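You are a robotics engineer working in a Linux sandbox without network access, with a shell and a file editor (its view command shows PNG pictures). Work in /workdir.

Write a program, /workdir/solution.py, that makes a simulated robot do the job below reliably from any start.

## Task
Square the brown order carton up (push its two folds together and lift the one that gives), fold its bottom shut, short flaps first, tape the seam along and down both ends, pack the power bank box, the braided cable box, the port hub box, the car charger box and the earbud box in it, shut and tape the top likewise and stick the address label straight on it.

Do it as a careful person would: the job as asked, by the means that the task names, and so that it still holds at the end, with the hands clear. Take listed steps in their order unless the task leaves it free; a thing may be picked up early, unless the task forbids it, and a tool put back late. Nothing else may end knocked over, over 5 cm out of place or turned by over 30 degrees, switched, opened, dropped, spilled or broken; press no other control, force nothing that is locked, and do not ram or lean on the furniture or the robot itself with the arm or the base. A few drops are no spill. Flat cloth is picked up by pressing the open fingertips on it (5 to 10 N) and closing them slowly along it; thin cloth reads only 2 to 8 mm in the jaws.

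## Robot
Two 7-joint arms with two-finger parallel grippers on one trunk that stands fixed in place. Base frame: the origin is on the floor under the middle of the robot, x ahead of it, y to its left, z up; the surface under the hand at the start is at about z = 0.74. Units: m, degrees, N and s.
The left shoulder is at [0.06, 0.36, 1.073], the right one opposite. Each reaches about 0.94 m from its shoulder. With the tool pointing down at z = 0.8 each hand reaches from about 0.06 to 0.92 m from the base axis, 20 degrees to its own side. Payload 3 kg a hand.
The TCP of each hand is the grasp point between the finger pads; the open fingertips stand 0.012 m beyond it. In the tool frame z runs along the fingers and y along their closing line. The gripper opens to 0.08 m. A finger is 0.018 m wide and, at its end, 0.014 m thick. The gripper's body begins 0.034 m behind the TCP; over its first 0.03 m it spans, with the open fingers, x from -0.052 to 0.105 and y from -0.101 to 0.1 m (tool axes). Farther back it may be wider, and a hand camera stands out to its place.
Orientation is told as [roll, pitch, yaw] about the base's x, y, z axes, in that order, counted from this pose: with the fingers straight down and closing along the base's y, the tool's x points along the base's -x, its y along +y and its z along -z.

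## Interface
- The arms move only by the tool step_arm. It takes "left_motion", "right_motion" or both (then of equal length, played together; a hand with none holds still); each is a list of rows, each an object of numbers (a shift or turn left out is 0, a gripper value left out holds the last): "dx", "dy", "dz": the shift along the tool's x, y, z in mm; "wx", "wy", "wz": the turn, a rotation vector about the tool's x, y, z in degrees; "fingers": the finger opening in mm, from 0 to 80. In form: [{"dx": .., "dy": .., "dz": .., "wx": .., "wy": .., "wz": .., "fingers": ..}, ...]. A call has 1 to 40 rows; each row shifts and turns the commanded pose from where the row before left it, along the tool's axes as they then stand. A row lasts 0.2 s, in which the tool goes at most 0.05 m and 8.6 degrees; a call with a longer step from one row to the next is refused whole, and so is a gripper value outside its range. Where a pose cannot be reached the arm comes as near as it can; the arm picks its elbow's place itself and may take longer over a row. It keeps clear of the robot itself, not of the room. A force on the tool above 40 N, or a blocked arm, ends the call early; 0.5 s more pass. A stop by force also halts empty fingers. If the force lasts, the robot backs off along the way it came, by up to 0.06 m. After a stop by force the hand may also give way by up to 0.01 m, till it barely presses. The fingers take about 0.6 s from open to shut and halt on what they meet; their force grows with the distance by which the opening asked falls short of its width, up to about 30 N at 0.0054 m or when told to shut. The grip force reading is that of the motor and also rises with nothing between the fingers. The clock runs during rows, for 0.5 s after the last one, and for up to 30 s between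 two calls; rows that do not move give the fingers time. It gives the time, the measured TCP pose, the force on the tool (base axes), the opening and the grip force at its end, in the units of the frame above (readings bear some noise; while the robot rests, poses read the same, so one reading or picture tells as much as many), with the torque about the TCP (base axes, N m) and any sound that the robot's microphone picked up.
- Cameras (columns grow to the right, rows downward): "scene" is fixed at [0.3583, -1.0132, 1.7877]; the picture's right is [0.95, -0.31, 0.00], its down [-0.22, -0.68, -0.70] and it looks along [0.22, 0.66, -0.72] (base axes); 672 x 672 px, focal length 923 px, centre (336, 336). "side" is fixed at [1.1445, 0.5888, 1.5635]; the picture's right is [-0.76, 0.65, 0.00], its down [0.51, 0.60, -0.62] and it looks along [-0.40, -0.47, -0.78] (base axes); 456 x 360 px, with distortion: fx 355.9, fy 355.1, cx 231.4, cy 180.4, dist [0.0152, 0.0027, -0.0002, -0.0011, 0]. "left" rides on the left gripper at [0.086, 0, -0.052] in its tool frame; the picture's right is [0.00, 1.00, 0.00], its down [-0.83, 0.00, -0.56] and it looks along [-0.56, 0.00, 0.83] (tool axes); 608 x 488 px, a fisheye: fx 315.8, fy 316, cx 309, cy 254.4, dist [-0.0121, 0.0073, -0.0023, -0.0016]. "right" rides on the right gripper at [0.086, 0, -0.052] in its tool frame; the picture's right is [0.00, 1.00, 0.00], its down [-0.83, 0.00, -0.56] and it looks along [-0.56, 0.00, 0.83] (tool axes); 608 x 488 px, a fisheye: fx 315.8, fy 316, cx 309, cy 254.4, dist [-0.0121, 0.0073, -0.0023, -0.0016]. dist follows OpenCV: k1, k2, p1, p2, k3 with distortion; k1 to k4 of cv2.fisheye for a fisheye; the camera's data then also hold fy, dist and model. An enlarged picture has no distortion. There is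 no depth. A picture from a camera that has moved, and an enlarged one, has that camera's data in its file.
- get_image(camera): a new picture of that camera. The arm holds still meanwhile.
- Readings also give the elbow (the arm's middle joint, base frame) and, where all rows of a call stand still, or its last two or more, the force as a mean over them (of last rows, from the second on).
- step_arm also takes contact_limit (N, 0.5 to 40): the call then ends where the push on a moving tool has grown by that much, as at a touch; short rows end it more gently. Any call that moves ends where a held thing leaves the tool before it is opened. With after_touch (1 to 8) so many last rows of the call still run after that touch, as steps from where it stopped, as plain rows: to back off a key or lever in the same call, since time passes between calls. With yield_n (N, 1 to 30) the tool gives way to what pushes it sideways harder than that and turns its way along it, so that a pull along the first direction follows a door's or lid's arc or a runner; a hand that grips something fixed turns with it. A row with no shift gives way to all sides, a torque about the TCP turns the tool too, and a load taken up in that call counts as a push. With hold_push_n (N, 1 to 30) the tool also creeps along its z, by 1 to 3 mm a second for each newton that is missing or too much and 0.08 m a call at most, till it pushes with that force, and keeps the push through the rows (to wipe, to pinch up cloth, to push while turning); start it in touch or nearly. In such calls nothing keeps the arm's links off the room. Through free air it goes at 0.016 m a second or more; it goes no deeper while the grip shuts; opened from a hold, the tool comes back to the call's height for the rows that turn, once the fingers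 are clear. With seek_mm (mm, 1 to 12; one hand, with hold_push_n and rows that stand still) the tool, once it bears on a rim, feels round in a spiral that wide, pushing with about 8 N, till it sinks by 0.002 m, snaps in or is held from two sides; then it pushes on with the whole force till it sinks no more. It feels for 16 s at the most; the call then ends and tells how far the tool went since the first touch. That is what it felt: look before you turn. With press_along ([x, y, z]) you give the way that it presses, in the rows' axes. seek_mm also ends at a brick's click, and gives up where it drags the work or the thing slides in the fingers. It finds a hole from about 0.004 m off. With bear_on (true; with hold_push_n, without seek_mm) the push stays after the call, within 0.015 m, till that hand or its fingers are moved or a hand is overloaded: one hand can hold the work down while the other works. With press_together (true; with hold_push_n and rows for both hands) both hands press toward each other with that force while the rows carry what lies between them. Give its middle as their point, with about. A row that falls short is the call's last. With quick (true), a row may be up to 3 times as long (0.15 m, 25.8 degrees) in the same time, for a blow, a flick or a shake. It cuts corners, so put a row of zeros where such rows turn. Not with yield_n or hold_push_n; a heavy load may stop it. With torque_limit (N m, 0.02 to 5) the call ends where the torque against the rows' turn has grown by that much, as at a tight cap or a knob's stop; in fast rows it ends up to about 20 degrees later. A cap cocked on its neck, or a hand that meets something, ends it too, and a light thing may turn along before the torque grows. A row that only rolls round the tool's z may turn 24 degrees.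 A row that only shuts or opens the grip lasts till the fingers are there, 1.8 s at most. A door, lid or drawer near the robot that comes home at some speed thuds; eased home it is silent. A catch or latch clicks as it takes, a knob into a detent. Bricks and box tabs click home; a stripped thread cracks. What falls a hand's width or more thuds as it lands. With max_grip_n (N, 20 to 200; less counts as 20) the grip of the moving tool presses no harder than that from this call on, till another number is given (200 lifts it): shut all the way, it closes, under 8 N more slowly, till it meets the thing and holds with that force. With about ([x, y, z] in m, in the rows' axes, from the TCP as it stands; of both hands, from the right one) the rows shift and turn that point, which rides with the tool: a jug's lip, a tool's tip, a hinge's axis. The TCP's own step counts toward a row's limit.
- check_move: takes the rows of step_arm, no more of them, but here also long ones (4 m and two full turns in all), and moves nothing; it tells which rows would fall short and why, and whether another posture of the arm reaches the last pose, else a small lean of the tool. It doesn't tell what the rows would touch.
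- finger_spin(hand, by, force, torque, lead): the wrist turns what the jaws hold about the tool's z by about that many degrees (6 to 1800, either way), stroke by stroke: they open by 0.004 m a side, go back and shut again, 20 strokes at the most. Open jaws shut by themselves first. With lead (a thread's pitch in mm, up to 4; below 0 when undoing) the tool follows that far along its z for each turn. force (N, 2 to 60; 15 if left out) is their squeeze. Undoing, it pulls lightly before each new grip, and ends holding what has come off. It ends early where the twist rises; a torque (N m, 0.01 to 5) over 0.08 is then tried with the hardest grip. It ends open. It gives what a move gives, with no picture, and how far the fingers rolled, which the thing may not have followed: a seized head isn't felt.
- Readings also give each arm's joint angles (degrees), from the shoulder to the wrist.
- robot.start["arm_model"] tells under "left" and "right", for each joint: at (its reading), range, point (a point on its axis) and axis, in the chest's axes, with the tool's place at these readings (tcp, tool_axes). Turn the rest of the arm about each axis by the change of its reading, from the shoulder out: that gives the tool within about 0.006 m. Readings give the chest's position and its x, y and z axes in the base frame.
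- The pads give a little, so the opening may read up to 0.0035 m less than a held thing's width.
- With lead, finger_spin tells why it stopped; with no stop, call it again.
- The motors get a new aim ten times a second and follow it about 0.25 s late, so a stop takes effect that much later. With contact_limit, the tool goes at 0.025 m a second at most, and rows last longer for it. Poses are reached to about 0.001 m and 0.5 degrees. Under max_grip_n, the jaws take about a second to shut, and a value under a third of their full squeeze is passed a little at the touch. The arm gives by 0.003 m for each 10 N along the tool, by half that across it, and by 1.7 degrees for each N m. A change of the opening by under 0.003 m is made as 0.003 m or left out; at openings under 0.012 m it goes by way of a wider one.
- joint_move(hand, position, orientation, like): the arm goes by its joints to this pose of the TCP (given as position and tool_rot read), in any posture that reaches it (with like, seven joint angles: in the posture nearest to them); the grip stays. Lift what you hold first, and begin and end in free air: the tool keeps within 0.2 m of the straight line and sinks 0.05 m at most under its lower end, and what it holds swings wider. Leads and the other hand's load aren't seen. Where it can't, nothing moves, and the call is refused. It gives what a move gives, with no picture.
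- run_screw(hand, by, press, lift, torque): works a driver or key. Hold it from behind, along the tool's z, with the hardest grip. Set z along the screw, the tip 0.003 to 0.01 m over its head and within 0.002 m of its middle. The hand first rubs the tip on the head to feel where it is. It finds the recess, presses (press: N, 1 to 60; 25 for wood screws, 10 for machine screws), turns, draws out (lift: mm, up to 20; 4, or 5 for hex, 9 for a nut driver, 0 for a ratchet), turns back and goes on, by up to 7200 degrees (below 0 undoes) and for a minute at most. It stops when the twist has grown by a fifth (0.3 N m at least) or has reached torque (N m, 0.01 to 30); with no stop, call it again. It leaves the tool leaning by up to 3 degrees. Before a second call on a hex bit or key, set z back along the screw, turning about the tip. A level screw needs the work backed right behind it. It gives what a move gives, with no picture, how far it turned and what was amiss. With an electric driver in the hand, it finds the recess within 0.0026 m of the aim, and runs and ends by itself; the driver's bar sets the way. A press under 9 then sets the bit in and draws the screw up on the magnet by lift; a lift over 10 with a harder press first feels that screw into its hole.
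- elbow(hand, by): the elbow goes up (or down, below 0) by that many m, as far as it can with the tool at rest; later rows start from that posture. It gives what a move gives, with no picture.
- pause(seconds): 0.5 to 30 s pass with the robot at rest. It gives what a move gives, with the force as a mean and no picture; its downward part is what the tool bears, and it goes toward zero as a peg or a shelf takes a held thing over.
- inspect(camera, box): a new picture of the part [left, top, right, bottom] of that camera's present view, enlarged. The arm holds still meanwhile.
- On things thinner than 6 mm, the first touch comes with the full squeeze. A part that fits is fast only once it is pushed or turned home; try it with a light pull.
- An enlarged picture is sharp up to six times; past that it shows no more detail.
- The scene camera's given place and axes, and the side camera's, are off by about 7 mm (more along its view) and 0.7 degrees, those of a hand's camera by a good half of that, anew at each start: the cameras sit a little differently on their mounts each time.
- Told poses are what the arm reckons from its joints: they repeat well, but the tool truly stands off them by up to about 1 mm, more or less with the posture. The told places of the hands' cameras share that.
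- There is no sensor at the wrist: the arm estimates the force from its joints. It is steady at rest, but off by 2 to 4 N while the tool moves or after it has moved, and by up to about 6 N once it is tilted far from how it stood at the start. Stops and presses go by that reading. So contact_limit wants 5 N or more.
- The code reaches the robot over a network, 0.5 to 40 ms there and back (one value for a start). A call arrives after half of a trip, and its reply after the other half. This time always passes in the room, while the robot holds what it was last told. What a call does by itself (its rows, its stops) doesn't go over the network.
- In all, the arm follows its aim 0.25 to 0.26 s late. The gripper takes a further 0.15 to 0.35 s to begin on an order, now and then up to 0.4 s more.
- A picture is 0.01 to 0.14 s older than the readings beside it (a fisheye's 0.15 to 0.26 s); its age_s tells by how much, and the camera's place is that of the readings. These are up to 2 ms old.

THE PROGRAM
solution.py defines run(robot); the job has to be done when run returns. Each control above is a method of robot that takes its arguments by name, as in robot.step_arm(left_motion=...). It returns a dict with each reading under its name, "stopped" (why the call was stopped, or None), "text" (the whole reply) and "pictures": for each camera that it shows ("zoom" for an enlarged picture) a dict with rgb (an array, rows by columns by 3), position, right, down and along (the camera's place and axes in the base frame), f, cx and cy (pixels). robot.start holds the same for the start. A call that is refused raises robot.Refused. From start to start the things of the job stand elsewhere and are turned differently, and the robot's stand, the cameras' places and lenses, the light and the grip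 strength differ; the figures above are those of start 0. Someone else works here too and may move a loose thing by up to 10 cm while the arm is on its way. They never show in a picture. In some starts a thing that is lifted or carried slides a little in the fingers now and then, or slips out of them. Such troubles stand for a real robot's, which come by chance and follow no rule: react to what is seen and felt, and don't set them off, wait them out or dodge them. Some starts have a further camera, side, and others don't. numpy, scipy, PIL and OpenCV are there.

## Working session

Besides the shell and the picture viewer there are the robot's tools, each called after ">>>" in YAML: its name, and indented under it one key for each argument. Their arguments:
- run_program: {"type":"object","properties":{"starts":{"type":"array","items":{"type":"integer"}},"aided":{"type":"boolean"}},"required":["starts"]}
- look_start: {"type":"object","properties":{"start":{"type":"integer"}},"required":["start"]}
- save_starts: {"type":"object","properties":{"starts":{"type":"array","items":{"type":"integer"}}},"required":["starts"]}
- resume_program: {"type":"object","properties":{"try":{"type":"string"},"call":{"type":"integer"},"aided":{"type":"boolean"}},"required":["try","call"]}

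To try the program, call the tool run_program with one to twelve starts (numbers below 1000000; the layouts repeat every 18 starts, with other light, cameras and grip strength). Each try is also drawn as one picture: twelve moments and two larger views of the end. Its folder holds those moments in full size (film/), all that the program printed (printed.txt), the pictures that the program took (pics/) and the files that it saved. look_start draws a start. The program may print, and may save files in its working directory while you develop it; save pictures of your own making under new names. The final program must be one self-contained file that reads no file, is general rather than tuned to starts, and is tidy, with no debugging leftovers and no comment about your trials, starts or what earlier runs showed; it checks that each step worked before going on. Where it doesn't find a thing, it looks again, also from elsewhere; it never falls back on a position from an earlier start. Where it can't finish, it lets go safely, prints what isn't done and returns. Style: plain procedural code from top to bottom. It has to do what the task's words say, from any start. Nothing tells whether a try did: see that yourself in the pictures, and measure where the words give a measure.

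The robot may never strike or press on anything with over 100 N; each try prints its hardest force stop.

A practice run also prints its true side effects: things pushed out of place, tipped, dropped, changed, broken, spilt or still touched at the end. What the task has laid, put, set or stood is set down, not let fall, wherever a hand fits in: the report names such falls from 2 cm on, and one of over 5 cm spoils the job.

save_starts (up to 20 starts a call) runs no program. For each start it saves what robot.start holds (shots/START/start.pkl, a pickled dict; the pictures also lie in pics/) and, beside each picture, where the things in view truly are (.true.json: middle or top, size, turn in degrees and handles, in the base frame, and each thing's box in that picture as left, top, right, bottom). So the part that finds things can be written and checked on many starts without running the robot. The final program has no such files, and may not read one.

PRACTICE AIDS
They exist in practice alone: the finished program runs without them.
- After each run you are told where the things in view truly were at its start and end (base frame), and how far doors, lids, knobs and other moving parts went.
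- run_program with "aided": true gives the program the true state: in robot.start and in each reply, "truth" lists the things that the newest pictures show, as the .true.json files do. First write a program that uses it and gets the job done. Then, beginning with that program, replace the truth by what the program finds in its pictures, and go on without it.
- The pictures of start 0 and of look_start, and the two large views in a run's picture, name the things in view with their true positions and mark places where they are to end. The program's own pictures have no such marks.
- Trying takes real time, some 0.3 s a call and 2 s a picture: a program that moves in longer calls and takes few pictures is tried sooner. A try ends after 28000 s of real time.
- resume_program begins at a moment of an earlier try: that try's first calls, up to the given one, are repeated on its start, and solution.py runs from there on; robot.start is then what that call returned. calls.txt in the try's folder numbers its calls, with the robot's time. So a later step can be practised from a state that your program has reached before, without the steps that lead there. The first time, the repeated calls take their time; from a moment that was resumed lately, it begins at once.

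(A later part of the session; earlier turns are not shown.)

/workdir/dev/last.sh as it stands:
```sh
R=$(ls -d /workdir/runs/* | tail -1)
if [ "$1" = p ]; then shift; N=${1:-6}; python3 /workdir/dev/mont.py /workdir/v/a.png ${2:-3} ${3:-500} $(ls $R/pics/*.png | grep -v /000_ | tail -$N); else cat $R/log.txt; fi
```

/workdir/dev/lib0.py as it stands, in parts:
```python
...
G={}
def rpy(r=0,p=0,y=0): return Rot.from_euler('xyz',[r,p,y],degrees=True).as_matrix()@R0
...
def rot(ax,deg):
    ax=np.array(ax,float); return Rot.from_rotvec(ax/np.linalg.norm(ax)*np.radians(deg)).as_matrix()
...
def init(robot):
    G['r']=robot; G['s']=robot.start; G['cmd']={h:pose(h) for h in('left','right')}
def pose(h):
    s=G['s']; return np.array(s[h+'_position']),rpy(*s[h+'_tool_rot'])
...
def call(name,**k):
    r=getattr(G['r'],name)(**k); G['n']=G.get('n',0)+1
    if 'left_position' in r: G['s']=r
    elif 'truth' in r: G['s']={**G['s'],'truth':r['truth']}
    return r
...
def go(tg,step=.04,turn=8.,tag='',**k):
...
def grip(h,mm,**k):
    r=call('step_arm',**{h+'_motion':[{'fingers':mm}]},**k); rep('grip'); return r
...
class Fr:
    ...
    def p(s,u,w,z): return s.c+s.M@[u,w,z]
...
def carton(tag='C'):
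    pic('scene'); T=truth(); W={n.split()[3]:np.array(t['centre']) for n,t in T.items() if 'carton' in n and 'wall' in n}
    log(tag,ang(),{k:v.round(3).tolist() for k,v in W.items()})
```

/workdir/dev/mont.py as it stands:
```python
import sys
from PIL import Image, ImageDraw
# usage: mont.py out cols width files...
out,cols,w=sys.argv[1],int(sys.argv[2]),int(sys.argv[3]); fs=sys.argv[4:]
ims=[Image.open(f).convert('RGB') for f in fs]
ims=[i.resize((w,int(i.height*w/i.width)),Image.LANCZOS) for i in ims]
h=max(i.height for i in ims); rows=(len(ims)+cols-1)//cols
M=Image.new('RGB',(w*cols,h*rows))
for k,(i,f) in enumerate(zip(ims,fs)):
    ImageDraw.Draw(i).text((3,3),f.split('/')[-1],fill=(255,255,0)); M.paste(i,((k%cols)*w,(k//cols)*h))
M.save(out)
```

>>> resume_program:
  try: "027_start11"
  call: 16
  aided: true

```text
start 11: the program ran to its end; ended at 48 s after 16 calls; force stops 1, the hardest at 56 N; side effects: order carton back bottom is still touched; picture: runs/028_start11/film.png
truly, at the start (base frame, m): brown order carton middle [0.73, 0.09, 0.742], turned -90.0 degrees; power bank box middle [0.825, 0.285, 0.758], turned 1.0 degrees; brown order carton inside top [0.685, 0.09, 0.833], turned -90.0 degrees; braided cable box middle [0.83, 0.372, 0.753], turned -1.0 degrees; port hub box middle [0.81, -0.28, 0.754], turned 1.0 degrees; car charger box middle [0.68, 0.372, 0.758], turned -2.0 degrees; earbud box middle [0.685, 0.285, 0.759], turned 2.0 degrees; address label middle [0.815, -0.405, 0.815], turned -90.0 degrees; brown order carton left bottom flap middle [0.638, 0.13, 0.749], turned to 0.0 degrees (shut 90.0, open 0.0); brown order carton back bottom flap middle [0.634, -0.09, 0.752], turned to 0.0 degrees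 (shut 90.0, open 0.0); brown order carton right bottom flap middle [0.638, -0.13, 0.745], turned to -0.0 degrees (shut 90.0, open 0.0); brown order carton front bottom flap middle [0.634, 0.09, 0.742], turned to 0.0 degrees (shut 90.0, open 0.0); brown order carton back wall middle [0.73, -0.09, 0.752], turned to 178.0 degrees (shut 90.0, open 0.0); brown order carton left wall middle [0.73, 0.13, 0.749], turned to 2.0 degrees (shut 90.0, open 0.0); brown order carton back top flap middle [0.826, -0.09, 0.752], turned to 0.0 degrees (shut 90.0, open 0.0); red tape gun middle [0.646, -0.416, 0.769], turned 92.0 degrees
truly, at the end (base frame, m): brown order carton middle [0.752, -0.005, 0.826], turned -47.0 degrees; power bank box middle [0.825, 0.285, 0.758], turned 1.0 degrees; brown order carton inside top [0.771, 0.013, 0.925], turned -47.0 degrees; braided cable box middle [0.83, 0.372, 0.753], turned -1.0 degrees; port hub box middle [0.81, -0.28, 0.754], turned 1.0 degrees; car charger box middle [0.68, 0.372, 0.758], turned -2.0 degrees; earbud box middle [0.681, 0.299, 0.759], turned 16.0 degrees; address label middle [0.815, -0.405, 0.815], turned -90.0 degrees; brown order carton back bottom flap middle [0.746, 0.07, 1.027], turned to -11.3 degrees (shut 90.0, open 0.0); brown order carton left bottom flap middle [0.631, 0.103, 0.952], turned to 0.0 degrees (shut 90.0, open 0.0); brown order carton back wall middle [0.794, 0.116, 0.957], turned to 70.8 degrees (shut 90.0, open 0.0); brown order carton left wall middle [0.682, 0.151, 0.891], turned to 109.2 degrees (shut 90.0, open 0.0); brown order carton front bottom flap middle [0.699, -0.055, 0.889], turned to 0.0 degrees (shut 90.0, open 0.0); brown order carton right bottom flap middle [0.812, -0.088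, 0.953], turned to -0.0 degrees (shut 90.0, open 0.0); brown order carton back top flap middle [0.847, 0.166, 0.894], turned to 0.1 degrees (shut 90.0, open 0.0); brown order carton left top flap middle [0.735, 0.198, 0.831], turned to 2.8 degrees (shut 90.0, open 0.0)
truly, parts that move: brown order carton left bottom flap turns from 90 (shut) to 0 (open) degrees: 0 at the start, 0 to 0 on the way, 0 at the end; brown order carton back bottom flap turns from 90 (shut) to 0 (open) degrees: 0 at the start, -12.2 to 1.4 on the way, -11.3 at the end; brown order carton right bottom flap turns from 90 (shut) to 0 (open) degrees: -0 at the start, -0 to -0 on the way, -0 at the end; brown order carton front bottom flap turns from 90 (shut) to 0 (open) degrees: 0 at the start, 0 to 0 on the way, 0 at the end; brown order carton back wall turns from 90 (shut) to 0 (open) degrees: 178 at the start, 45 to 178 on the way, 70.8 at the end; brown order carton left wall turns from 90 (shut) to 0 (open) degrees: 2 at the start, 2 to 135 on the way, 109.2 at the end; brown order carton back top flap turns from 90 (shut) to 0 (open) degrees: 0 at the start, 0 to 0.1 on the way, 0.1 at the end; brown order carton left top flap turns from 90 (shut) to 0 (open) degrees: 0 at the start, 0 to 2.8 on the way, 2.8 at the end
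```

```bash
cd /workdir; sh dev/last.sh; sh dev/last.sh p 5 3 450
```

```text
#1 [] t=30.2 stop=None bB=0.1 bT=0.1 bW=120.4 fB=0.0 lB=0.0 lW=59.6 rB=-0.0
    l [0.529, 0.0504, 1.0008] [44.7, 0.0, -90.0] F [-0.2, 0.3, 1.0] w 0.05 0.0 q [-9, 0, 43, 136, -81, 23, 16]
    r [0.65, -0.3496, 1.0507] [0.1, 0.1, 90.0] F [-1.3, -2.4, 1.5] w 0.0601 0.0 q [-5, 8, 6, 111, -1, 60, -88]
#2 [] t=31.9 stop=None bB=0.1 bT=0.1 bW=120.4 fB=0.0 lB=0.0 lT=0.0 lW=59.6 rB=-0.0
    l [0.5278, -0.052, 0.9026] [89.5, -0.3, -90.0] F [0.0, -0.8, 0.3] w 0.05 0.0 q [17, 37, 38, 127, -135, 91, 59]
    r [0.6497, -0.3497, 1.0509] [0.1, 0.0, 90.0] F [-1.7, -2.4, 0.0] w 0.0601 0.0 q [-5, 8, 6, 111, -1, 60, -88]
#3 [] t=33.4 stop=None bB=0.1 bT=0.1 bW=120.4 fB=0.0 fT=0.0 lB=0.0 lT=0.0 lW=59.6 rB=-0.0
    l [0.6093, -0.0526, 0.9009] [89.6, -0.1, -90.1] F [-0.4, -1.7, -0.1] w 0.05 0.0 q [15, 41, 33, 117, -141, 83, 57]
    r [0.65, -0.3499, 1.0507] [0.1, 0.0, 90.0] F [-0.9, -1.6, -0.6] w 0.0601 0.0 q [-5, 8, 6, 111, -1, 60, -88]
#4 [grip] t=34.7 stop=None bB=-0.2 bT=0.1 bW=120.3 fB=0.0 fT=0.1 lB=0.0 lT=0.0 lW=59.7 rB=-0.0
    l [0.6091, -0.0519, 0.9012] [89.7, 0.0, -90.1] F [-0.1, -2.0, 0.0] w 0.0032 25.9 q [15, 41, 33, 117, -141, 83, 57]
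    r [0.65, -0.3499, 1.0507] [0.1, 0.0, 89.9] F [-0.9, -1.5, -0.6] w 0.0601 0.0 q [-5, 8, 6, 111, -1, 60, -88]
C bB=-0.2 bT=0.1 bW=120.3 fB=0.0 lB=0.0 lT=0.0 lW=59.7 rB=-0.0 C=[0.729, -0.021, 0.742] y-90.0 t0 {'back': [0.73, -0.112, 0.901], 'left': [0.729, 0.065, 0.822]}
#6 [] t=35.8 stop=None bB=1.3 bT=0.1 bW=104.6 fB=0.0 lB=0.0 lT=0.0 lW=75.4 rB=-0.0 C=[0.724, -0.066, 0.75] y-90.0 t2
    l [0.6096, -0.0517, 0.93] [89.7, -0.2, -90.1] F [-0.6, -1.7, -0.9] w 0.0032 25.4 q [13, 38, 36, 118, -139, 82, 55]
    r [0.6501, -0.3498, 1.0506] [0.1, 0.0, 89.9] F [-1.4, -1.0, -0.5] w 0.0601 0.0 q [-5, 8, 6, 111, -1, 60, -88]
#7 [] t=37.1 stop=None bB=1.4 bT=0.1 bW=104.0 fB=0.0 lB=0.0 lT=0.0 lW=76.0 rB=-0.0 C=[0.723, -0.017, 0.799] y-90.0 t2
    l [0.6097, -0.0001, 0.9803] [89.7, -0.2, -90.2] F [-0.6, -0.8, -3.1] w 0.0032 26.0 q [7, 25, 36, 126, -138, 75, 57]
    r [0.6501, -0.3499, 1.0506] [0.1, 0.0, 89.9] F [-1.6, -1.1, -0.7] w 0.0601 0.0 q [-5, 8, 6, 111, -1, 60, -88]
#8 [] t=39.4 stop=None bB=-2.5 bT=0.1 bW=103.6 fB=0.0 lB=0.0 lT=0.0 lW=76.4 rB=-0.0 C=[0.646, 0.032, 0.835] y-90.0 t42
    l [0.6791, 0.05, 1.0506] [45.0, -0.1, -90.3] F [-0.4, -0.5, -1.3] w 0.0032 25.9 q [-10, 18, 39, 112, -75, 28, -5]
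    r [0.6498, -0.35, 1.0508] [0.1, 0.0, 89.9] F [-2.0, -0.9, -0.2] w 0.0601 0.0 q [-5, 8, 6, 111, -1, 60, -88]
#9 [] t=41.9 stop=None bB=-11.1 bT=0.1 bW=94.7 fB=0.0 lB=0.0 lT=0.1 lW=85.3 rB=-0.0 C=[0.649, 0.033, 0.841] y-90.0 t49
    l [0.721, 0.0785, 1.0583] [1.5, -0.4, -90.4] F [2.0, 0.6, 13.9] w 0.0126 26.2 q [-11, 41, 50, 75, -32, 76, -51]
    r [0.65, -0.35, 1.0507] [0.1, 0.0, 89.9] F [-1.3, -0.5, -0.5] w 0.0601 0.1 q [-5, 8, 6, 111, -1, 60, -88]
C bB=-11.1 bT=0.1 bW=94.7 fB=0.0 lB=0.0 lW=85.3 rB=-0.0 rW=85.3 C=[0.649, 0.033, 0.841] y-90.0 t49 {'back': [0.787, 0.018, 0.961], 'left': [0.718, 0.158, 0.901], 'right': [0.717, -0.106, 0.901]}
#11 [] t=44.2 stop=None bB=-12.2 bT=0.1 bW=70.8 fB=0.0 lB=0.0 lT=2.7 lW=109.2 rB=-0.0 C=[0.752, -0.005, 0.826] y-47.0 t41
    l [0.6972, 0.1075, 1.0444] [0.7, 0.4, -45.7] F [-0.7, 2.2, 6.2] w 0.0166 26.1 q [-13, 33, 45, 85, -25, 71, -9]
    r [0.65, -0.3495, 1.0507] [0.1, 0.0, 90.0] F [-1.0, 0.9, -0.1] w 0.0601 0.1 q [-5, 8, 6, 111, -1, 60, -88]
C bB=-12.2 bT=0.1 bW=70.8 fB=0.0 lB=0.0 lT=2.7 lW=109.2 rB=-0.0 C=[0.752, -0.005, 0.826] y-47.0 t41 {'back': [0.794, 0.116, 0.957], 'left': [0.683, 0.152, 0.891]}
#13 [] t=45.9 stop=stopped in row 4 (left hand): the force on the tool passed its limit at 56 N (the readings bB=-11.0 bT=0.1 bW=70.9 fB=0.0 lB=0.0 lT=2.8 lW=109.1 rB=-0.0 C=[0.752, -0.005, 0.826] y-47.0 t41
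    l [0.6973, 0.1063, 1.0423] [3.5, 0.0, -46.0] F [-1.6, 2.3, 8.6] w 0.0155 26.1 q [-12, 32, 44, 87, -26, 69, -9]
    r [0.6498, -0.3497, 1.0508] [0.1, 0.0, 89.9] F [-1.4, 0.2, 0.6] w 0.0601 0.0 q [-5, 8, 6, 111, -1, 60, -88]
     ['stops so far: 1, the hardest at 56 N']
C bB=-11.0 bT=0.1 bW=70.9 fB=0.0 lB=0.0 lT=2.8 lW=109.1 rB=-0.0 C=[0.752, -0.005, 0.826] y-47.0 t41 {'back': [0.794, 0.116, 0.957], 'left': [0.683, 0.151, 0.891]}
#15 [] t=47.8 stop=None bB=-11.3 bT=0.1 bW=70.8 fB=0.0 lB=0.0 lT=2.8 lW=109.2 rB=-0.0 C=[0.752, -0.005, 0.826] y-47.0 t41
    l [0.6973, 0.1065, 1.0425] [3.3, 0.0, -46.0] F [-1.5, 1.3, 7.9] w 0.0155 25.7 q [-12, 32, 44, 87, -26, 69, -9]
    r [0.6462, -0.0987, 1.0699] [0.1, -19.8, 135.1] F [-1.7, -2.0, 0.6] w 0.0601 0.1 q [2, 23, 20, 88, 10, 78, -116]
     ['stops so far: 1, the hardest at 56 N']
C bB=-11.3 bT=0.1 bW=70.8 fB=0.0 lB=0.0 lT=2.8 lW=109.2 rB=-0.0 C=[0.752, -0.005, 0.826] y-47.0 t41 {'back': [0.794, 0.116, 0.957], 'left': [0.682, 0.151, 0.891]}
```

View /workdir/v/a.png

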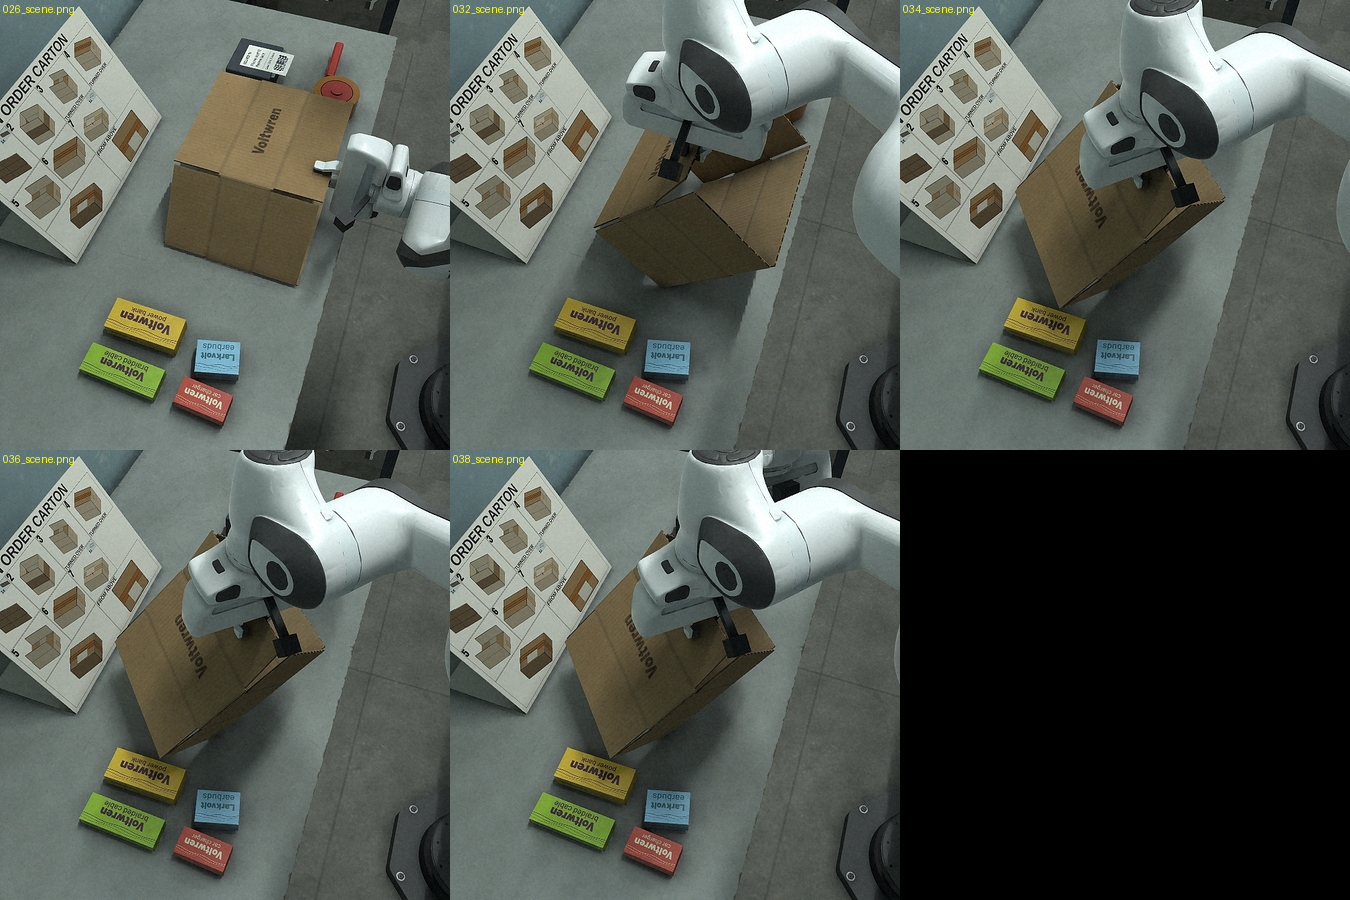

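```bash
cd /workdir; cat > dev/e1.py <<'E'
def run(robot):
    init(robot); G['q']=1
    RL=rpy(0,0,-90); RH=rot([0,1,0],-90)@RL
    F=Fr((.675,0),45)
    go({'left':([.68,.05,1.09],rot([0,1,0],-45)@RL)},step=.02,turn=5)
    go({'left':([.72,.08,1.08],RL)},step=.02,turn=5); carton()
    R=F.R((-1,0))
    go({'left':(F.p(-.06,.092,1.04),R)},step=.02,turn=5); carton()
    go({'left':(F.p(-.06,.092,1.003),R)},step=.01); carton()
    go({'right':(F.p(.05,-.09,1.07),F.R((1,0),(20,0)),60)}); carton()
E
cat dev/lib0.py dev/e1.py > solution.py; cat runs/028_start11/calls.txt | tail -18
```

```text
15 28.4 s step_arm
16 28.4 s get_image
17 30.2 s step_arm
18 31.9 s step_arm
19 33.4 s step_arm
20 34.7 s step_arm
21 34.7 s get_image
22 35.8 s step_arm
23 37.1 s step_arm
24 39.4 s step_arm
25 41.9 s step_arm
26 41.9 s get_image
27 44.2 s step_arm
28 44.2 s get_image
29 45.9 s step_arm
30 45.9 s get_image
31 47.8 s step_arm
32 47.8 s get_image
```

>>> resume_program:
  try: "028_start11"
  call: 23
  aided: true

```text
start 11: the program ran to its end; ended at 48 s after 9 calls; force stops 0; side effects: order carton back bottom is still touched; picture: runs/029_start11/film.png
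truly, at the start (base frame, m): brown order carton middle [0.73, 0.09, 0.742], turned -90.0 degrees; power bank box middle [0.825, 0.285, 0.758], turned 1.0 degrees; brown order carton inside top [0.685, 0.09, 0.833], turned -90.0 degrees; braided cable box middle [0.83, 0.372, 0.753], turned -1.0 degrees; port hub box middle [0.81, -0.28, 0.754], turned 1.0 degrees; car charger box middle [0.68, 0.372, 0.758], turned -2.0 degrees; earbud box middle [0.685, 0.285, 0.759], turned 2.0 degrees; address label middle [0.815, -0.405, 0.815], turned -90.0 degrees; brown order carton left bottom flap middle [0.638, 0.13, 0.749], turned to 0.0 degrees (shut 90.0, open 0.0); brown order carton back bottom flap middle [0.634, -0.09, 0.752], turned to 0.0 degrees (shut 90.0, open 0.0); brown order carton right bottom flap middle [0.638, -0.13, 0.745], turned to -0.0 degrees (shut 90.0, open 0.0); brown order carton front bottom flap middle [0.634, 0.09, 0.742], turned to 0.0 degrees (shut 90.0, open 0.0); brown order carton back wall middle [0.73, -0.09, 0.752], turned to 178.0 degrees (shut 90.0, open 0.0); brown order carton left wall middle [0.73, 0.13, 0.749], turned to 2.0 degrees (shut 90.0, open 0.0); brown order carton back top flap middle [0.826, -0.09, 0.752], turned to 0.0 degrees (shut 90.0, open 0.0); red tape gun middle [0.646, -0.416, 0.769], turned 92.0 degrees
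truly, at the end (base frame, m): brown order carton middle [0.582, -0.027, 0.882], turned -45.0 degrees; power bank box middle [0.825, 0.285, 0.758], turned 1.0 degrees; brown order carton inside top [0.646, 0.038, 0.927], turned -45.0 degrees; braided cable box middle [0.83, 0.372, 0.753], turned -1.0 degrees; port hub box middle [0.81, -0.28, 0.754], turned 1.0 degrees; car charger box middle [0.68, 0.372, 0.758], turned -2.0 degrees; earbud box middle [0.681, 0.299, 0.759], turned 16.0 degrees; address label middle [0.815, -0.405, 0.815], turned -90.0 degrees; brown order carton back bottom flap middle [0.74, 0.065, 0.979], turned to -0.3 degrees (shut 90.0, open 0.0); brown order carton front bottom flap middle [0.582, -0.027, 0.979], turned to 0.0 degrees (shut 90.0, open 0.0); brown order carton left bottom flap middle [0.568, 0.113, 0.976], turned to 0.0 degrees (shut 90.0, open 0.0); brown order carton back wall middle [0.74, 0.066, 0.883], turned to 105.1 degrees (shut 90.0, open 0.0); brown order carton right bottom flap middle [0.754, -0.075, 0.974], turned to -0.0 degrees (shut 90.0, open 0.0); brown order carton left wall middle [0.568, 0.113, 0.884], turned to 74.9 degrees (shut 90.0, open 0.0); brown order carton right wall middle [0.754, -0.074, 0.882], turned to 74.9 degrees (shut 90.0, open 0.0); brown order carton back top flap middle [0.74, 0.067, 0.787], turned to 0.1 degrees (shut 90.0, open 0.0)
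truly, parts that move: brown order carton left bottom flap turns from 90 (shut) to 0 (open) degrees: 0 at the start, 0 to 0 on the way, 0 at the end; brown order carton back bottom flap turns from 90 (shut) to 0 (open) degrees: 0 at the start, -3.1 to 1.4 on the way, -0.3 at the end; brown order carton right bottom flap turns from 90 (shut) to 0 (open) degrees: -0 at the start, -0 to -0 on the way, -0 at the end; brown order carton front bottom flap turns from 90 (shut) to 0 (open) degrees: 0 at the start, 0 to 0 on the way, 0 at the end; brown order carton back wall turns from 90 (shut) to 0 (open) degrees: 178 at the start, 103 to 178 on the way, 105.1 at the end; brown order carton left wall turns from 90 (shut) to 0 (open) degrees: 2 at the start, 2 to 77 on the way, 74.9 at the end; brown order carton back top flap turns from 90 (shut) to 0 (open) degrees: 0 at the start, 0 to 0.1 on the way, 0.1 at the end; brown order carton right wall turns from 90 (shut) to 0 (open) degrees: 59.6 at the start, 59.6 to 77 on the way, 74.9 at the end
```

```bash
cd /workdir; sh dev/last.sh; sh dev/last.sh p 4 4 400
```

```text
#1 [] t=39.8 stop=None bB=-0.3 bT=0.1 bW=103.2 fB=0.0 lB=0.0 lW=76.8 rB=-0.0 rW=76.8 C=[0.639, 0.031, 0.879] y-90.0 t45
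    l [0.6797, 0.0499, 1.0909] [45.0, -0.3, -90.1] F [0.1, 0.2, -1.4] w 0.0032 26.0 q [-11, 15, 41, 111, -66, 29, -12]
    r [0.65, -0.3498, 1.0507] [0.1, 0.0, 89.9] F [-2.0, -1.6, -0.5] w 0.0601 0.1 q [-5, 8, 6, 111, -1, 60, -88]
#2 [] t=42.1 stop=None bB=-3.1 bT=0.1 bW=103.0 fB=0.0 lB=0.0 lW=77.0 rB=-0.0 rW=77.0 C=[0.546, 0.061, 0.948] y-90.0 t86
    l [0.7202, 0.0794, 1.0808] [0.5, 0.0, -90.1] F [-0.6, 1.8, -1.5] w 0.0032 26.0 q [-8, 40, 48, 71, -29, 80, -52]
    r [0.6501, -0.3498, 1.0508] [0.1, 0.0, 90.0] F [-1.3, -1.0, 1.3] w 0.0601 0.0 q [-5, 8, 6, 111, -1, 60, -88]
C bB=-3.1 bT=0.1 bW=103.0 fB=0.0 lB=0.0 lW=77.0 rB=-0.0 rW=77.0 C=[0.546, 0.061, 0.948] y-90.0 t86 {'back': [0.725, 0.021, 0.96], 'left': [0.636, 0.173, 0.955], 'right': [0.635, -0.091, 0.953]}
#4 [] t=44.4 stop=None bB=-3.1 bT=0.1 bW=104.7 fB=0.0 lB=0.0 lW=75.3 rB=-0.0 rW=75.3 C=[0.583, -0.024, 0.91] y-45.0 t87
    l [0.698, 0.1075, 1.0416] [0.0, 0.3, -45.4] F [0.6, 0.4, -2.1] w 0.0032 25.8 q [-12, 33, 43, 85, -23, 71, -10]
    r [0.6501, -0.3498, 1.0506] [0.1, 0.0, 89.9] F [-1.6, -0.5, 0.9] w 0.0601 0.0 q [-5, 8, 6, 111, -1, 60, -88]
C bB=-3.1 bT=0.1 bW=104.7 fB=0.0 lB=0.0 lW=75.3 rB=-0.0 rW=75.3 C=[0.583, -0.024, 0.91] y-45.0 t87 {'back': [0.741, 0.069, 0.92], 'left': [0.57, 0.117, 0.917], 'right': [0.754, -0.071, 0.914]}
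#6 [] t=45.9 stop=None bB=-0.7 bT=0.1 bW=105.3 fB=0.0 lB=0.0 lW=74.7 rB=-0.0 rW=74.7 C=[0.582, -0.027, 0.882] y-45.0 t89
    l [0.6982, 0.1075, 1.0043] [-0.2, -0.3, -44.8] F [-0.4, 1.0, 0.9] w 0.0032 26.2 q [-11, 34, 42, 89, -24, 65, -9]
    r [0.65, -0.3498, 1.0507] [0.1, 0.0, 89.9] F [-0.9, -0.6, 0.9] w 0.0601 0.0 q [-5, 8, 6, 111, -1, 60, -88]
C bB=-0.7 bT=0.1 bW=105.3 fB=0.0 lB=0.0 lW=74.7 rB=-0.0 rW=74.7 C=[0.582, -0.027, 0.882] y-45.0 t89 {'back': [0.741, 0.066, 0.884], 'left': [0.568, 0.113, 0.883], 'right': [0.755, -0.073, 0.882]}
#8 [] t=47.8 stop=None bB=-0.3 bT=0.1 bW=105.1 fB=0.0 lB=0.0 lW=74.9 rB=-0.0 rW=74.9 C=[0.582, -0.027, 0.882] y-45.0 t90
    l [0.698, 0.1072, 1.0041] [0.0, 0.0, -45.2] F [0.4, -0.6, 0.3] w 0.0032 26.1 q [-11, 34, 42, 89, -24, 66, -9]
    r [0.6459, -0.0986, 1.0699] [0.1, -19.7, 135.2] F [-1.2, -2.0, -0.1] w 0.0601 0.1 q [2, 23, 20, 88, 10, 78, -116]
C bB=-0.3 bT=0.1 bW=105.1 fB=0.0 lB=0.0 lW=74.9 rB=-0.0 rW=74.9 C=[0.582, -0.027, 0.882] y-45.0 t90 {'back': [0.74, 0.066, 0.883], 'left': [0.568, 0.113, 0.884], 'right': [0.754, -0.074, 0.882]}
```

View /workdir/v/a.png

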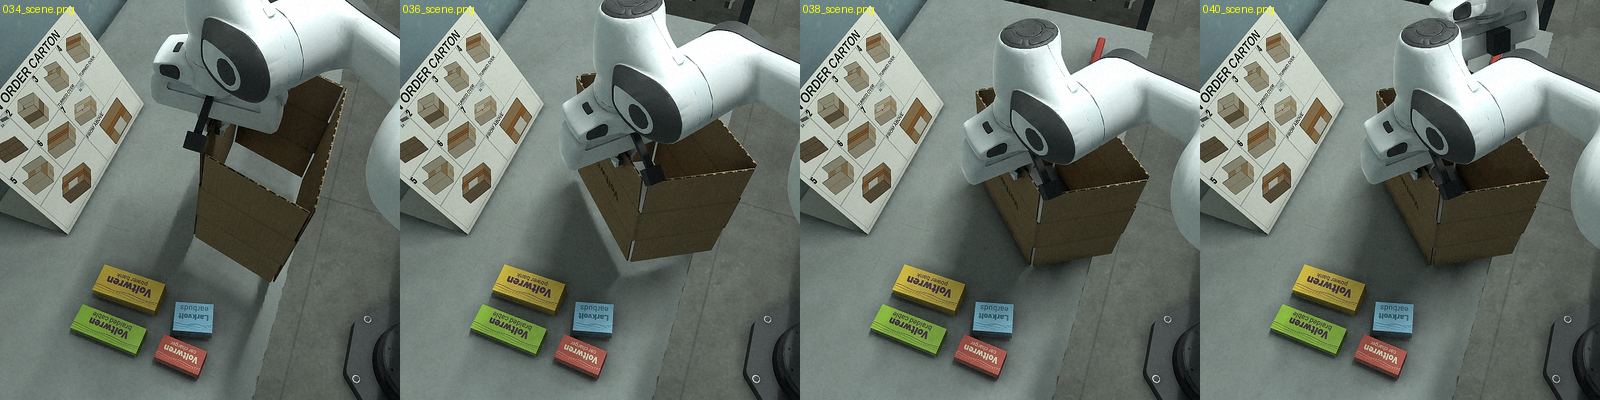

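```bash
cd /workdir; cat > dev/e1.py <<'E'
def run(robot):
    init(robot); G['q']=1
    F=Fr((.675,0),45)
    RR=F.R((1,0),(20,0)); RL=F.R((-1,0))
    go({'right':(F.p(.05,-.085,1.004),RR)},step=.02); grip('right',0); carton()
    def sh(a,z=1.004):
        a=np.radians(a); d=.18*(np.cos(np.radians(75))-np.cos(a)); e=max(0,d-.0466)/2
        return {'left':(F.p(-.06-e,.092,z),RL),'right':(F.p(.05+d-e,.092-.184*np.sin(a),z),RR)}
    def seq(xs,**k):
        w=[sh(*x) for x in xs]; go({h:[x[h] for x in w] for h in w[0]},**k)
    seq([(75,1.01),(90,1.01),(105,1.01),(120,1.01),(133,1.01)],step=.015); call('pause',seconds=30); carton()
    seq([(120,1.01),(105,1.01),(90,1.01),(90,1.002)],step=.015); carton()
    go({'left':(None,None,30),'right':(None,None,30)}); call('pause',seconds=1); carton()
    go({h:(pose(h)[0]+[0,0,.05],None) for h in('left','right')}); carton()
E
cat dev/lib0.py dev/e1.py > solution.py
```

```text
(no output)
```

>>> resume_program:
  try: "029_start11"
  call: 32
  aided: true

```text
start 11: the program ran to its end; ended at 89 s after 13 calls; force stops 0; side effects: none; picture: runs/030_start11/film.png
truly, at the start (base frame, m): brown order carton middle [0.73, 0.09, 0.742], turned -90.0 degrees; power bank box middle [0.825, 0.285, 0.758], turned 1.0 degrees; brown order carton inside top [0.685, 0.09, 0.833], turned -90.0 degrees; braided cable box middle [0.83, 0.372, 0.753], turned -1.0 degrees; port hub box middle [0.81, -0.28, 0.754], turned 1.0 degrees; car charger box middle [0.68, 0.372, 0.758], turned -2.0 degrees; earbud box middle [0.685, 0.285, 0.759], turned 2.0 degrees; address label middle [0.815, -0.405, 0.815], turned -90.0 degrees; brown order carton left bottom flap middle [0.638, 0.13, 0.749], turned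 to 0.0 degrees (shut 90.0, open 0.0); brown order carton back bottom flap middle [0.634, -0.09, 0.752], turned to 0.0 degrees (shut 90.0, open 0.0); brown order carton right bottom flap middle [0.638, -0.13, 0.745], turned to -0.0 degrees (shut 90.0, open 0.0); brown order carton front bottom flap middle [0.634, 0.09, 0.742], turned to 0.0 degrees (shut 90.0, open 0.0); brown order carton back wall middle [0.73, -0.09, 0.752], turned to 178.0 degrees (shut 90.0, open 0.0); brown order carton left wall middle [0.73, 0.13, 0.749], turned to 2.0 degrees (shut 90.0, open 0.0); brown order carton back top flap middle [0.826, -0.09, 0.752], turned to 0.0 degrees (shut 90.0, open 0.0); red tape gun middle [0.646, -0.416, 0.769], turned 92.0 degrees
truly, at the end (base frame, m): brown order carton middle [0.61, -0.065, 0.881], turned -45.0 degrees; power bank box middle [0.825, 0.285, 0.758], turned 1.0 degrees; brown order carton inside top [0.675, 0.0, 0.926], turned -45.0 degrees; braided cable box middle [0.83, 0.372, 0.753], turned -1.0 degrees; port hub box middle [0.81, -0.28, 0.754], turned 1.0 degrees; car charger box middle [0.68, 0.372, 0.758], turned -2.0 degrees; earbud box middle [0.681, 0.299, 0.759], turned 16.0 degrees; address label middle [0.815, -0.405, 0.815], turned -90.0 degrees; brown order carton back bottom flap middle [0.739, 0.066, 0.978], turned to -0.2 degrees (shut 90.0, open 0.0); brown order carton front bottom flap middle [0.61, -0.065, 0.978], turned to -0.1 degrees (shut 90.0, open 0.0); brown order carton right bottom flap middle [0.768, -0.094, 0.974], turned to -1.4 degrees (shut 90.0, open 0.0); brown order carton left bottom flap middle [0.582, 0.094, 0.974], turned to 0.0 degrees (shut 90.0, open 0.0); brown order carton back wall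 middle [0.739, 0.066, 0.881], turned to 89.6 degrees (shut 90.0, open 0.0); brown order carton right wall middle [0.768, -0.093, 0.881], turned to 90.4 degrees (shut 90.0, open 0.0); brown order carton left wall middle [0.582, 0.094, 0.881], turned to 90.4 degrees (shut 90.0, open 0.0); brown order carton back top flap middle [0.739, 0.066, 0.785], turned to 0.3 degrees (shut 90.0, open 0.0)
truly, parts that move: brown order carton left bottom flap turns from 90 (shut) to 0 (open) degrees: 0 at the start, 0 to 0 on the way, 0 at the end; brown order carton back bottom flap turns from 90 (shut) to 0 (open) degrees: 0 at the start, -3.1 to 1.4 on the way, -0.2 at the end; brown order carton right bottom flap turns from 90 (shut) to 0 (open) degrees: -0 at the start, -1.8 to -0 on the way, -1.4 at the end; brown order carton front bottom flap turns from 90 (shut) to 0 (open) degrees: 0 at the start, -0.3 to 0.6 on the way, -0.1 at the end; brown order carton back wall turns from 90 (shut) to 0 (open) degrees: 178 at the start, 46.8 to 178 on the way, 89.6 at the end; brown order carton left wall turns from 90 (shut) to 0 (open) degrees: 2 at the start, 2 to 133.2 on the way, 90.4 at the end; brown order carton back top flap turns from 90 (shut) to 0 (open) degrees: 0 at the start, 0 to 0.3 on the way, 0.3 at the end; brown order carton right wall turns from 90 (shut) to 0 (open) degrees: 76 at the start, 74.7 to 133.2 on the way, 90.4 at the end
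```

```bash
cd /workdir; sh dev/last.sh; tail -1 runs/030*/calls.txt
```

```text
#1 [] t=49.1 stop=None bB=-0.3 bT=0.1 bW=105.0 fB=0.0 lB=0.0 lW=75.0 rB=-0.0 rW=75.0 C=[0.582, -0.027, 0.882] y-45.0 t90
    l [0.698, 0.1072, 1.0039] [0.0, 0.0, -45.2] F [0.5, 0.0, -0.7] w 0.0032 26.0 q [-11, 34, 42, 88, -24, 66, -9]
    r [0.6502, -0.0953, 1.0038] [-0.1, -19.9, 134.7] F [-1.9, 0.0, 0.6] w 0.0601 0.0 q [2, 26, 20, 92, 9, 70, -117]
#2 [grip] t=50.5 stop=None bB=-0.3 bT=0.1 bW=105.0 fB=0.6 lB=0.0 lW=75.0 rB=-0.0 rW=75.0 C=[0.582, -0.026, 0.882] y-45.0 t90
    l [0.6982, 0.1074, 1.0039] [0.0, 0.0, -45.2] F [0.9, 0.4, -0.6] w 0.0032 26.1 q [-11, 34, 42, 88, -24, 66, -9]
    r [0.6501, -0.0953, 1.0039] [0.0, -19.9, 134.8] F [-2.2, -0.6, 0.7] w 0.0032 25.8 q [2, 26, 20, 92, 9, 70, -117]
C bB=-0.3 bT=0.1 bW=105.0 fB=0.6 lB=0.0 lW=75.0 rB=-0.0 rW=75.0 C=[0.582, -0.026, 0.882] y-45.0 t90 {'back': [0.74, 0.066, 0.883], 'right': [0.754, -0.074, 0.882], 'left': [0.568, 0.114, 0.884]}
#4 [] t=53.2 stop=None bB=-0.1 bW=47.1 fB=-0.2 lB=0.0 lT=0.0 lW=132.9 rB=-1.8 rW=132.9 C=[0.687, -0.074, 0.889] y-45.0 t90
    l [0.6544, 0.1503, 1.01] [0.0, -0.1, -44.9] F [0.9, -0.3, -1.5] w 0.0032 25.8 q [-20, 23, 45, 104, -18, 60, -13]
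    r [0.7556, -0.1424, 1.01] [0.0, -20.2, 134.8] F [-1.6, 1.2, 0.6] w 0.0032 25.8 q [2, 47, 17, 57, 5, 86, -119]
C bB=-0.2 bW=46.8 fB=-0.3 lB=0.0 lT=0.0 lW=133.2 rB=-1.8 rW=133.2 C=[0.687, -0.073, 0.888] y-45.0 t90 {'back': [0.695, 0.109, 0.889], 'left': [0.598, 0.11, 0.89], 'right': [0.785, -0.074, 0.888]}
#7 [] t=85.6 stop=None bB=-0.3 bT=0.2 bW=89.7 fB=-0.0 lB=0.0 lW=90.3 rB=-1.5 rW=90.3 C=[0.61, -0.065, 0.882] y-45.0 t90
    l [0.6975, 0.1076, 1.0024] [-0.1, 0.0, -45.0] F [0.0, 0.1, 0.8] w 0.0032 26.1 q [-11, 34, 41, 89, -24, 65, -9]
    r [0.6779, -0.1337, 1.0036] [-0.1, -19.7, 134.7] F [-2.8, 0.1, 1.8] w 0.0032 25.9 q [0, 29, 19, 88, 8, 72, -120]
C bB=-0.3 bT=0.2 bW=89.7 fB=-0.0 lB=0.0 lW=90.3 rB=-1.5 rW=90.3 C=[0.61, -0.065, 0.882] y-45.0 t90 {'back': [0.739, 0.065, 0.882], 'right': [0.768, -0.093, 0.881], 'left': [0.582, 0.094, 0.882]}
#9 [] t=86.7 stop=None bB=-0.2 bT=0.3 bW=89.6 fB=-0.1 lB=0.0 lW=90.4 rB=-1.4 rW=90.4 C=[0.61, -0.065, 0.881] y-45.0 t90
    l [0.6975, 0.1077, 1.0025] [-0.1, 0.0, -45.0] F [0.4, 1.0, -0.2] w 0.0302 0.2 q [-12, 34, 42, 89, -24, 65, -9]
    r [0.6781, -0.1339, 1.0026] [-0.3, -20.1, 134.7] F [-1.7, -0.2, 0.5] w 0.0302 0.1 q [0, 29, 19, 88, 8, 72, -120]
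C bB=-0.2 bT=0.3 bW=89.6 fB=-0.1 lB=0.0 lW=90.4 rB=-1.4 rW=90.4 C=[0.61, -0.065, 0.881] y-45.0 t90 {'back': [0.739, 0.066, 0.881], 'right': [0.768, -0.093, 0.881], 'left': [0.582, 0.094, 0.881]}
#12 [] t=89.2 stop=None bB=-0.2 bT=0.3 bW=89.6 fB=-0.1 lB=0.0 lW=90.4 rB=-1.4 rW=90.4 C=[0.61, -0.065, 0.881] y-45.0 t90
    l [0.6978, 0.1077, 1.0533] [-0.1, -0.1, -45.0] F [0.1, 0.1, -0.4] w 0.0302 0.1 q [-12, 32, 43, 85, -22, 71, -10]
    r [0.6778, -0.1344, 1.0527] [-0.3, -20.1, 134.7] F [-1.8, -0.9, 0.4] w 0.0302 0.1 q [0, 27, 20, 84, 9, 78, -119]
C bB=-0.2 bT=0.3 bW=89.6 fB=-0.1 lB=0.0 lW=90.4 rB=-1.4 rW=90.4 C=[0.61, -0.065, 0.881] y-45.0 t90 {'back': [0.739, 0.066, 0.881], 'right': [0.768, -0.093, 0.881], 'left': [0.582, 0.094, 0.881]}
45 89.2 s get_image
```

```bash
cd /workdir; cat >> dev/lib0.py <<'E'
def short(F,s,phi,r,tilt=15,H=.93):
    a=np.radians(phi); n=np.array([np.cos(a),np.sin(a)]); t=np.array([-np.sin(a),np.cos(a)])
    c=np.array([.13,H])+r*t+n*.004
    R=F.R((0,-1),(s*tilt,0)); k=np.clip(np.cos(a+np.radians(tilt))*4,-1,1)
    return F.p(s*c[0],.02,c[1])+R@[0,0,-.012]+s*k*.014*(R[:,1]*np.sign(R[:,1]@F.u)),R
E
cat > dev/e1.py <<'E'
def run(robot):
    init(robot); G['q']=1
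    F=Fr((.675,0),45)
    up=lambda x,d: (x[0]+[0,0,d],x[1],0)
    a,b=short(F,-1,-15,.07),short(F,1,-15,.07)
    go({'left':[up(a,.06)],'right':[up(b,.06)]})
    xs=[(-15,.07),(0,.07),(15,.07),(30,.065),(45,.06),(60,.05),(70,.047),(78,.045)]
    go({'left':[short(F,-1,*x) for x in xs],'right':[short(F,1,*x) for x in xs]},step=.01); carton()
    xs=[(60,.05),(40,.06),(20,.08),(10,.12)]
    go({'left':[short(F,-1,*x) for x in xs],'right':[short(F,1,*x) for x in xs]},step=.02); carton()
    R=F.R((0,-1))
    go({'right':(F.p(.15,-.2,1.05),R),'left':(F.p(0,.02,1.04),R)})
    go({'left':(F.p(0,.02,.93),R)},step=.015); carton()
    go({'left':(F.p(0,.02,.90),R)},step=.01); carton()
    go({'left':(F.p(0,.02,.888),R)},step=.005); carton()
    call('pause',seconds=10)
    go({'left':(F.p(0,.02,1.04),R)},step=.02); carton()
E
cat dev/lib0.py dev/e1.py > solution.py
```

```text
(no output)
```

>>> resume_program:
  try: "030_start11"
  call: 45
  aided: true

```text
start 11: the program ran to its end; ended at 114 s after 15 calls; force stops 2, the hardest at 55 N; side effects: none; picture: runs/031_start11/film.png
truly, at the start (base frame, m): brown order carton middle [0.73, 0.09, 0.742], turned -90.0 degrees; power bank box middle [0.825, 0.285, 0.758], turned 1.0 degrees; brown order carton inside top [0.685, 0.09, 0.833], turned -90.0 degrees; braided cable box middle [0.83, 0.372, 0.753], turned -1.0 degrees; port hub box middle [0.81, -0.28, 0.754], turned 1.0 degrees; car charger box middle [0.68, 0.372, 0.758], turned -2.0 degrees; earbud box middle [0.685, 0.285, 0.759], turned 2.0 degrees; address label middle [0.815, -0.405, 0.815], turned -90.0 degrees; brown order carton left bottom flap middle [0.638, 0.13, 0.749], turned to 0.0 degrees (shut 90.0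, open 0.0); brown order carton back bottom flap middle [0.634, -0.09, 0.752], turned to 0.0 degrees (shut 90.0, open 0.0); brown order carton right bottom flap middle [0.638, -0.13, 0.745], turned to -0.0 degrees (shut 90.0, open 0.0); brown order carton front bottom flap middle [0.634, 0.09, 0.742], turned to 0.0 degrees (shut 90.0, open 0.0); brown order carton back wall middle [0.73, -0.09, 0.752], turned to 178.0 degrees (shut 90.0, open 0.0); brown order carton left wall middle [0.73, 0.13, 0.749], turned to 2.0 degrees (shut 90.0, open 0.0); brown order carton back top flap middle [0.826, -0.09, 0.752], turned to 0.0 degrees (shut 90.0, open 0.0); red tape gun middle [0.646, -0.416, 0.769], turned 92.0 degrees
truly, at the end (base frame, m): brown order carton middle [0.605, -0.083, 0.881], turned -50.0 degrees; power bank box middle [0.825, 0.285, 0.758], turned 1.0 degrees; brown order carton inside top [0.676, -0.024, 0.926], turned -50.0 degrees; braided cable box middle [0.83, 0.372, 0.753], turned -1.0 degrees; port hub box middle [0.81, -0.28, 0.754], turned 1.0 degrees; car charger box middle [0.68, 0.372, 0.758], turned -2.0 degrees; earbud box middle [0.681, 0.299, 0.759], turned 16.0 degrees; address label middle [0.815, -0.405, 0.815], turned -90.0 degrees; brown order carton back bottom flap middle [0.749, 0.033, 0.978], turned to -1.0 degrees (shut 90.0, open 0.0); brown order carton left bottom flap middle [0.617, 0.047, 0.952], turned to 57.9 degrees (shut 90.0, open 0.0); brown order carton front bottom flap middle [0.605, -0.083, 0.978], turned to -1.3 degrees (shut 90.0, open 0.0); brown order carton back wall middle [0.749, 0.033, 0.881], turned to 90.8 degrees (shut 90.0, open 0.0); brown order carton right bottom flap middle [0.761, -0.126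, 0.974], turned to 0.7 degrees (shut 90.0, open 0.0); brown order carton left wall middle [0.593, 0.077, 0.881], turned to 89.2 degrees (shut 90.0, open 0.0); brown order carton right wall middle [0.761, -0.127, 0.881], turned to 89.2 degrees (shut 90.0, open 0.0); brown order carton back top flap middle [0.748, 0.032, 0.785], turned to 1.4 degrees (shut 90.0, open 0.0)
truly, parts that move: brown order carton left bottom flap turns from 90 (shut) to 0 (open) degrees: 0 at the start, 0 to 107.3 on the way, 57.9 at the end; brown order carton back bottom flap turns from 90 (shut) to 0 (open) degrees: 0 at the start, -1 to 0 on the way, -1 at the end; brown order carton right bottom flap turns from 90 (shut) to 0 (open) degrees: -0 at the start, -1.8 to 3.4 on the way, 0.7 at the end; brown order carton front bottom flap turns from 90 (shut) to 0 (open) degrees: 0 at the start, -1.3 to 0.6 on the way, -1.3 at the end; brown order carton back wall turns from 90 (shut) to 0 (open) degrees: 178 at the start, 46.8 to 178 on the way, 90.8 at the end; brown order carton left wall turns from 90 (shut) to 0 (open) degrees: 2 at the start, 2 to 133.2 on the way, 89.2 at the end; brown order carton back top flap turns from 90 (shut) to 0 (open) degrees: 0 at the start, 0 to 1.5 on the way, 1.4 at the end; brown order carton right wall turns from 90 (shut) to 0 (open) degrees: 74.9 at the start, 74.9 to 133.2 on the way, 89.2 at the end
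```

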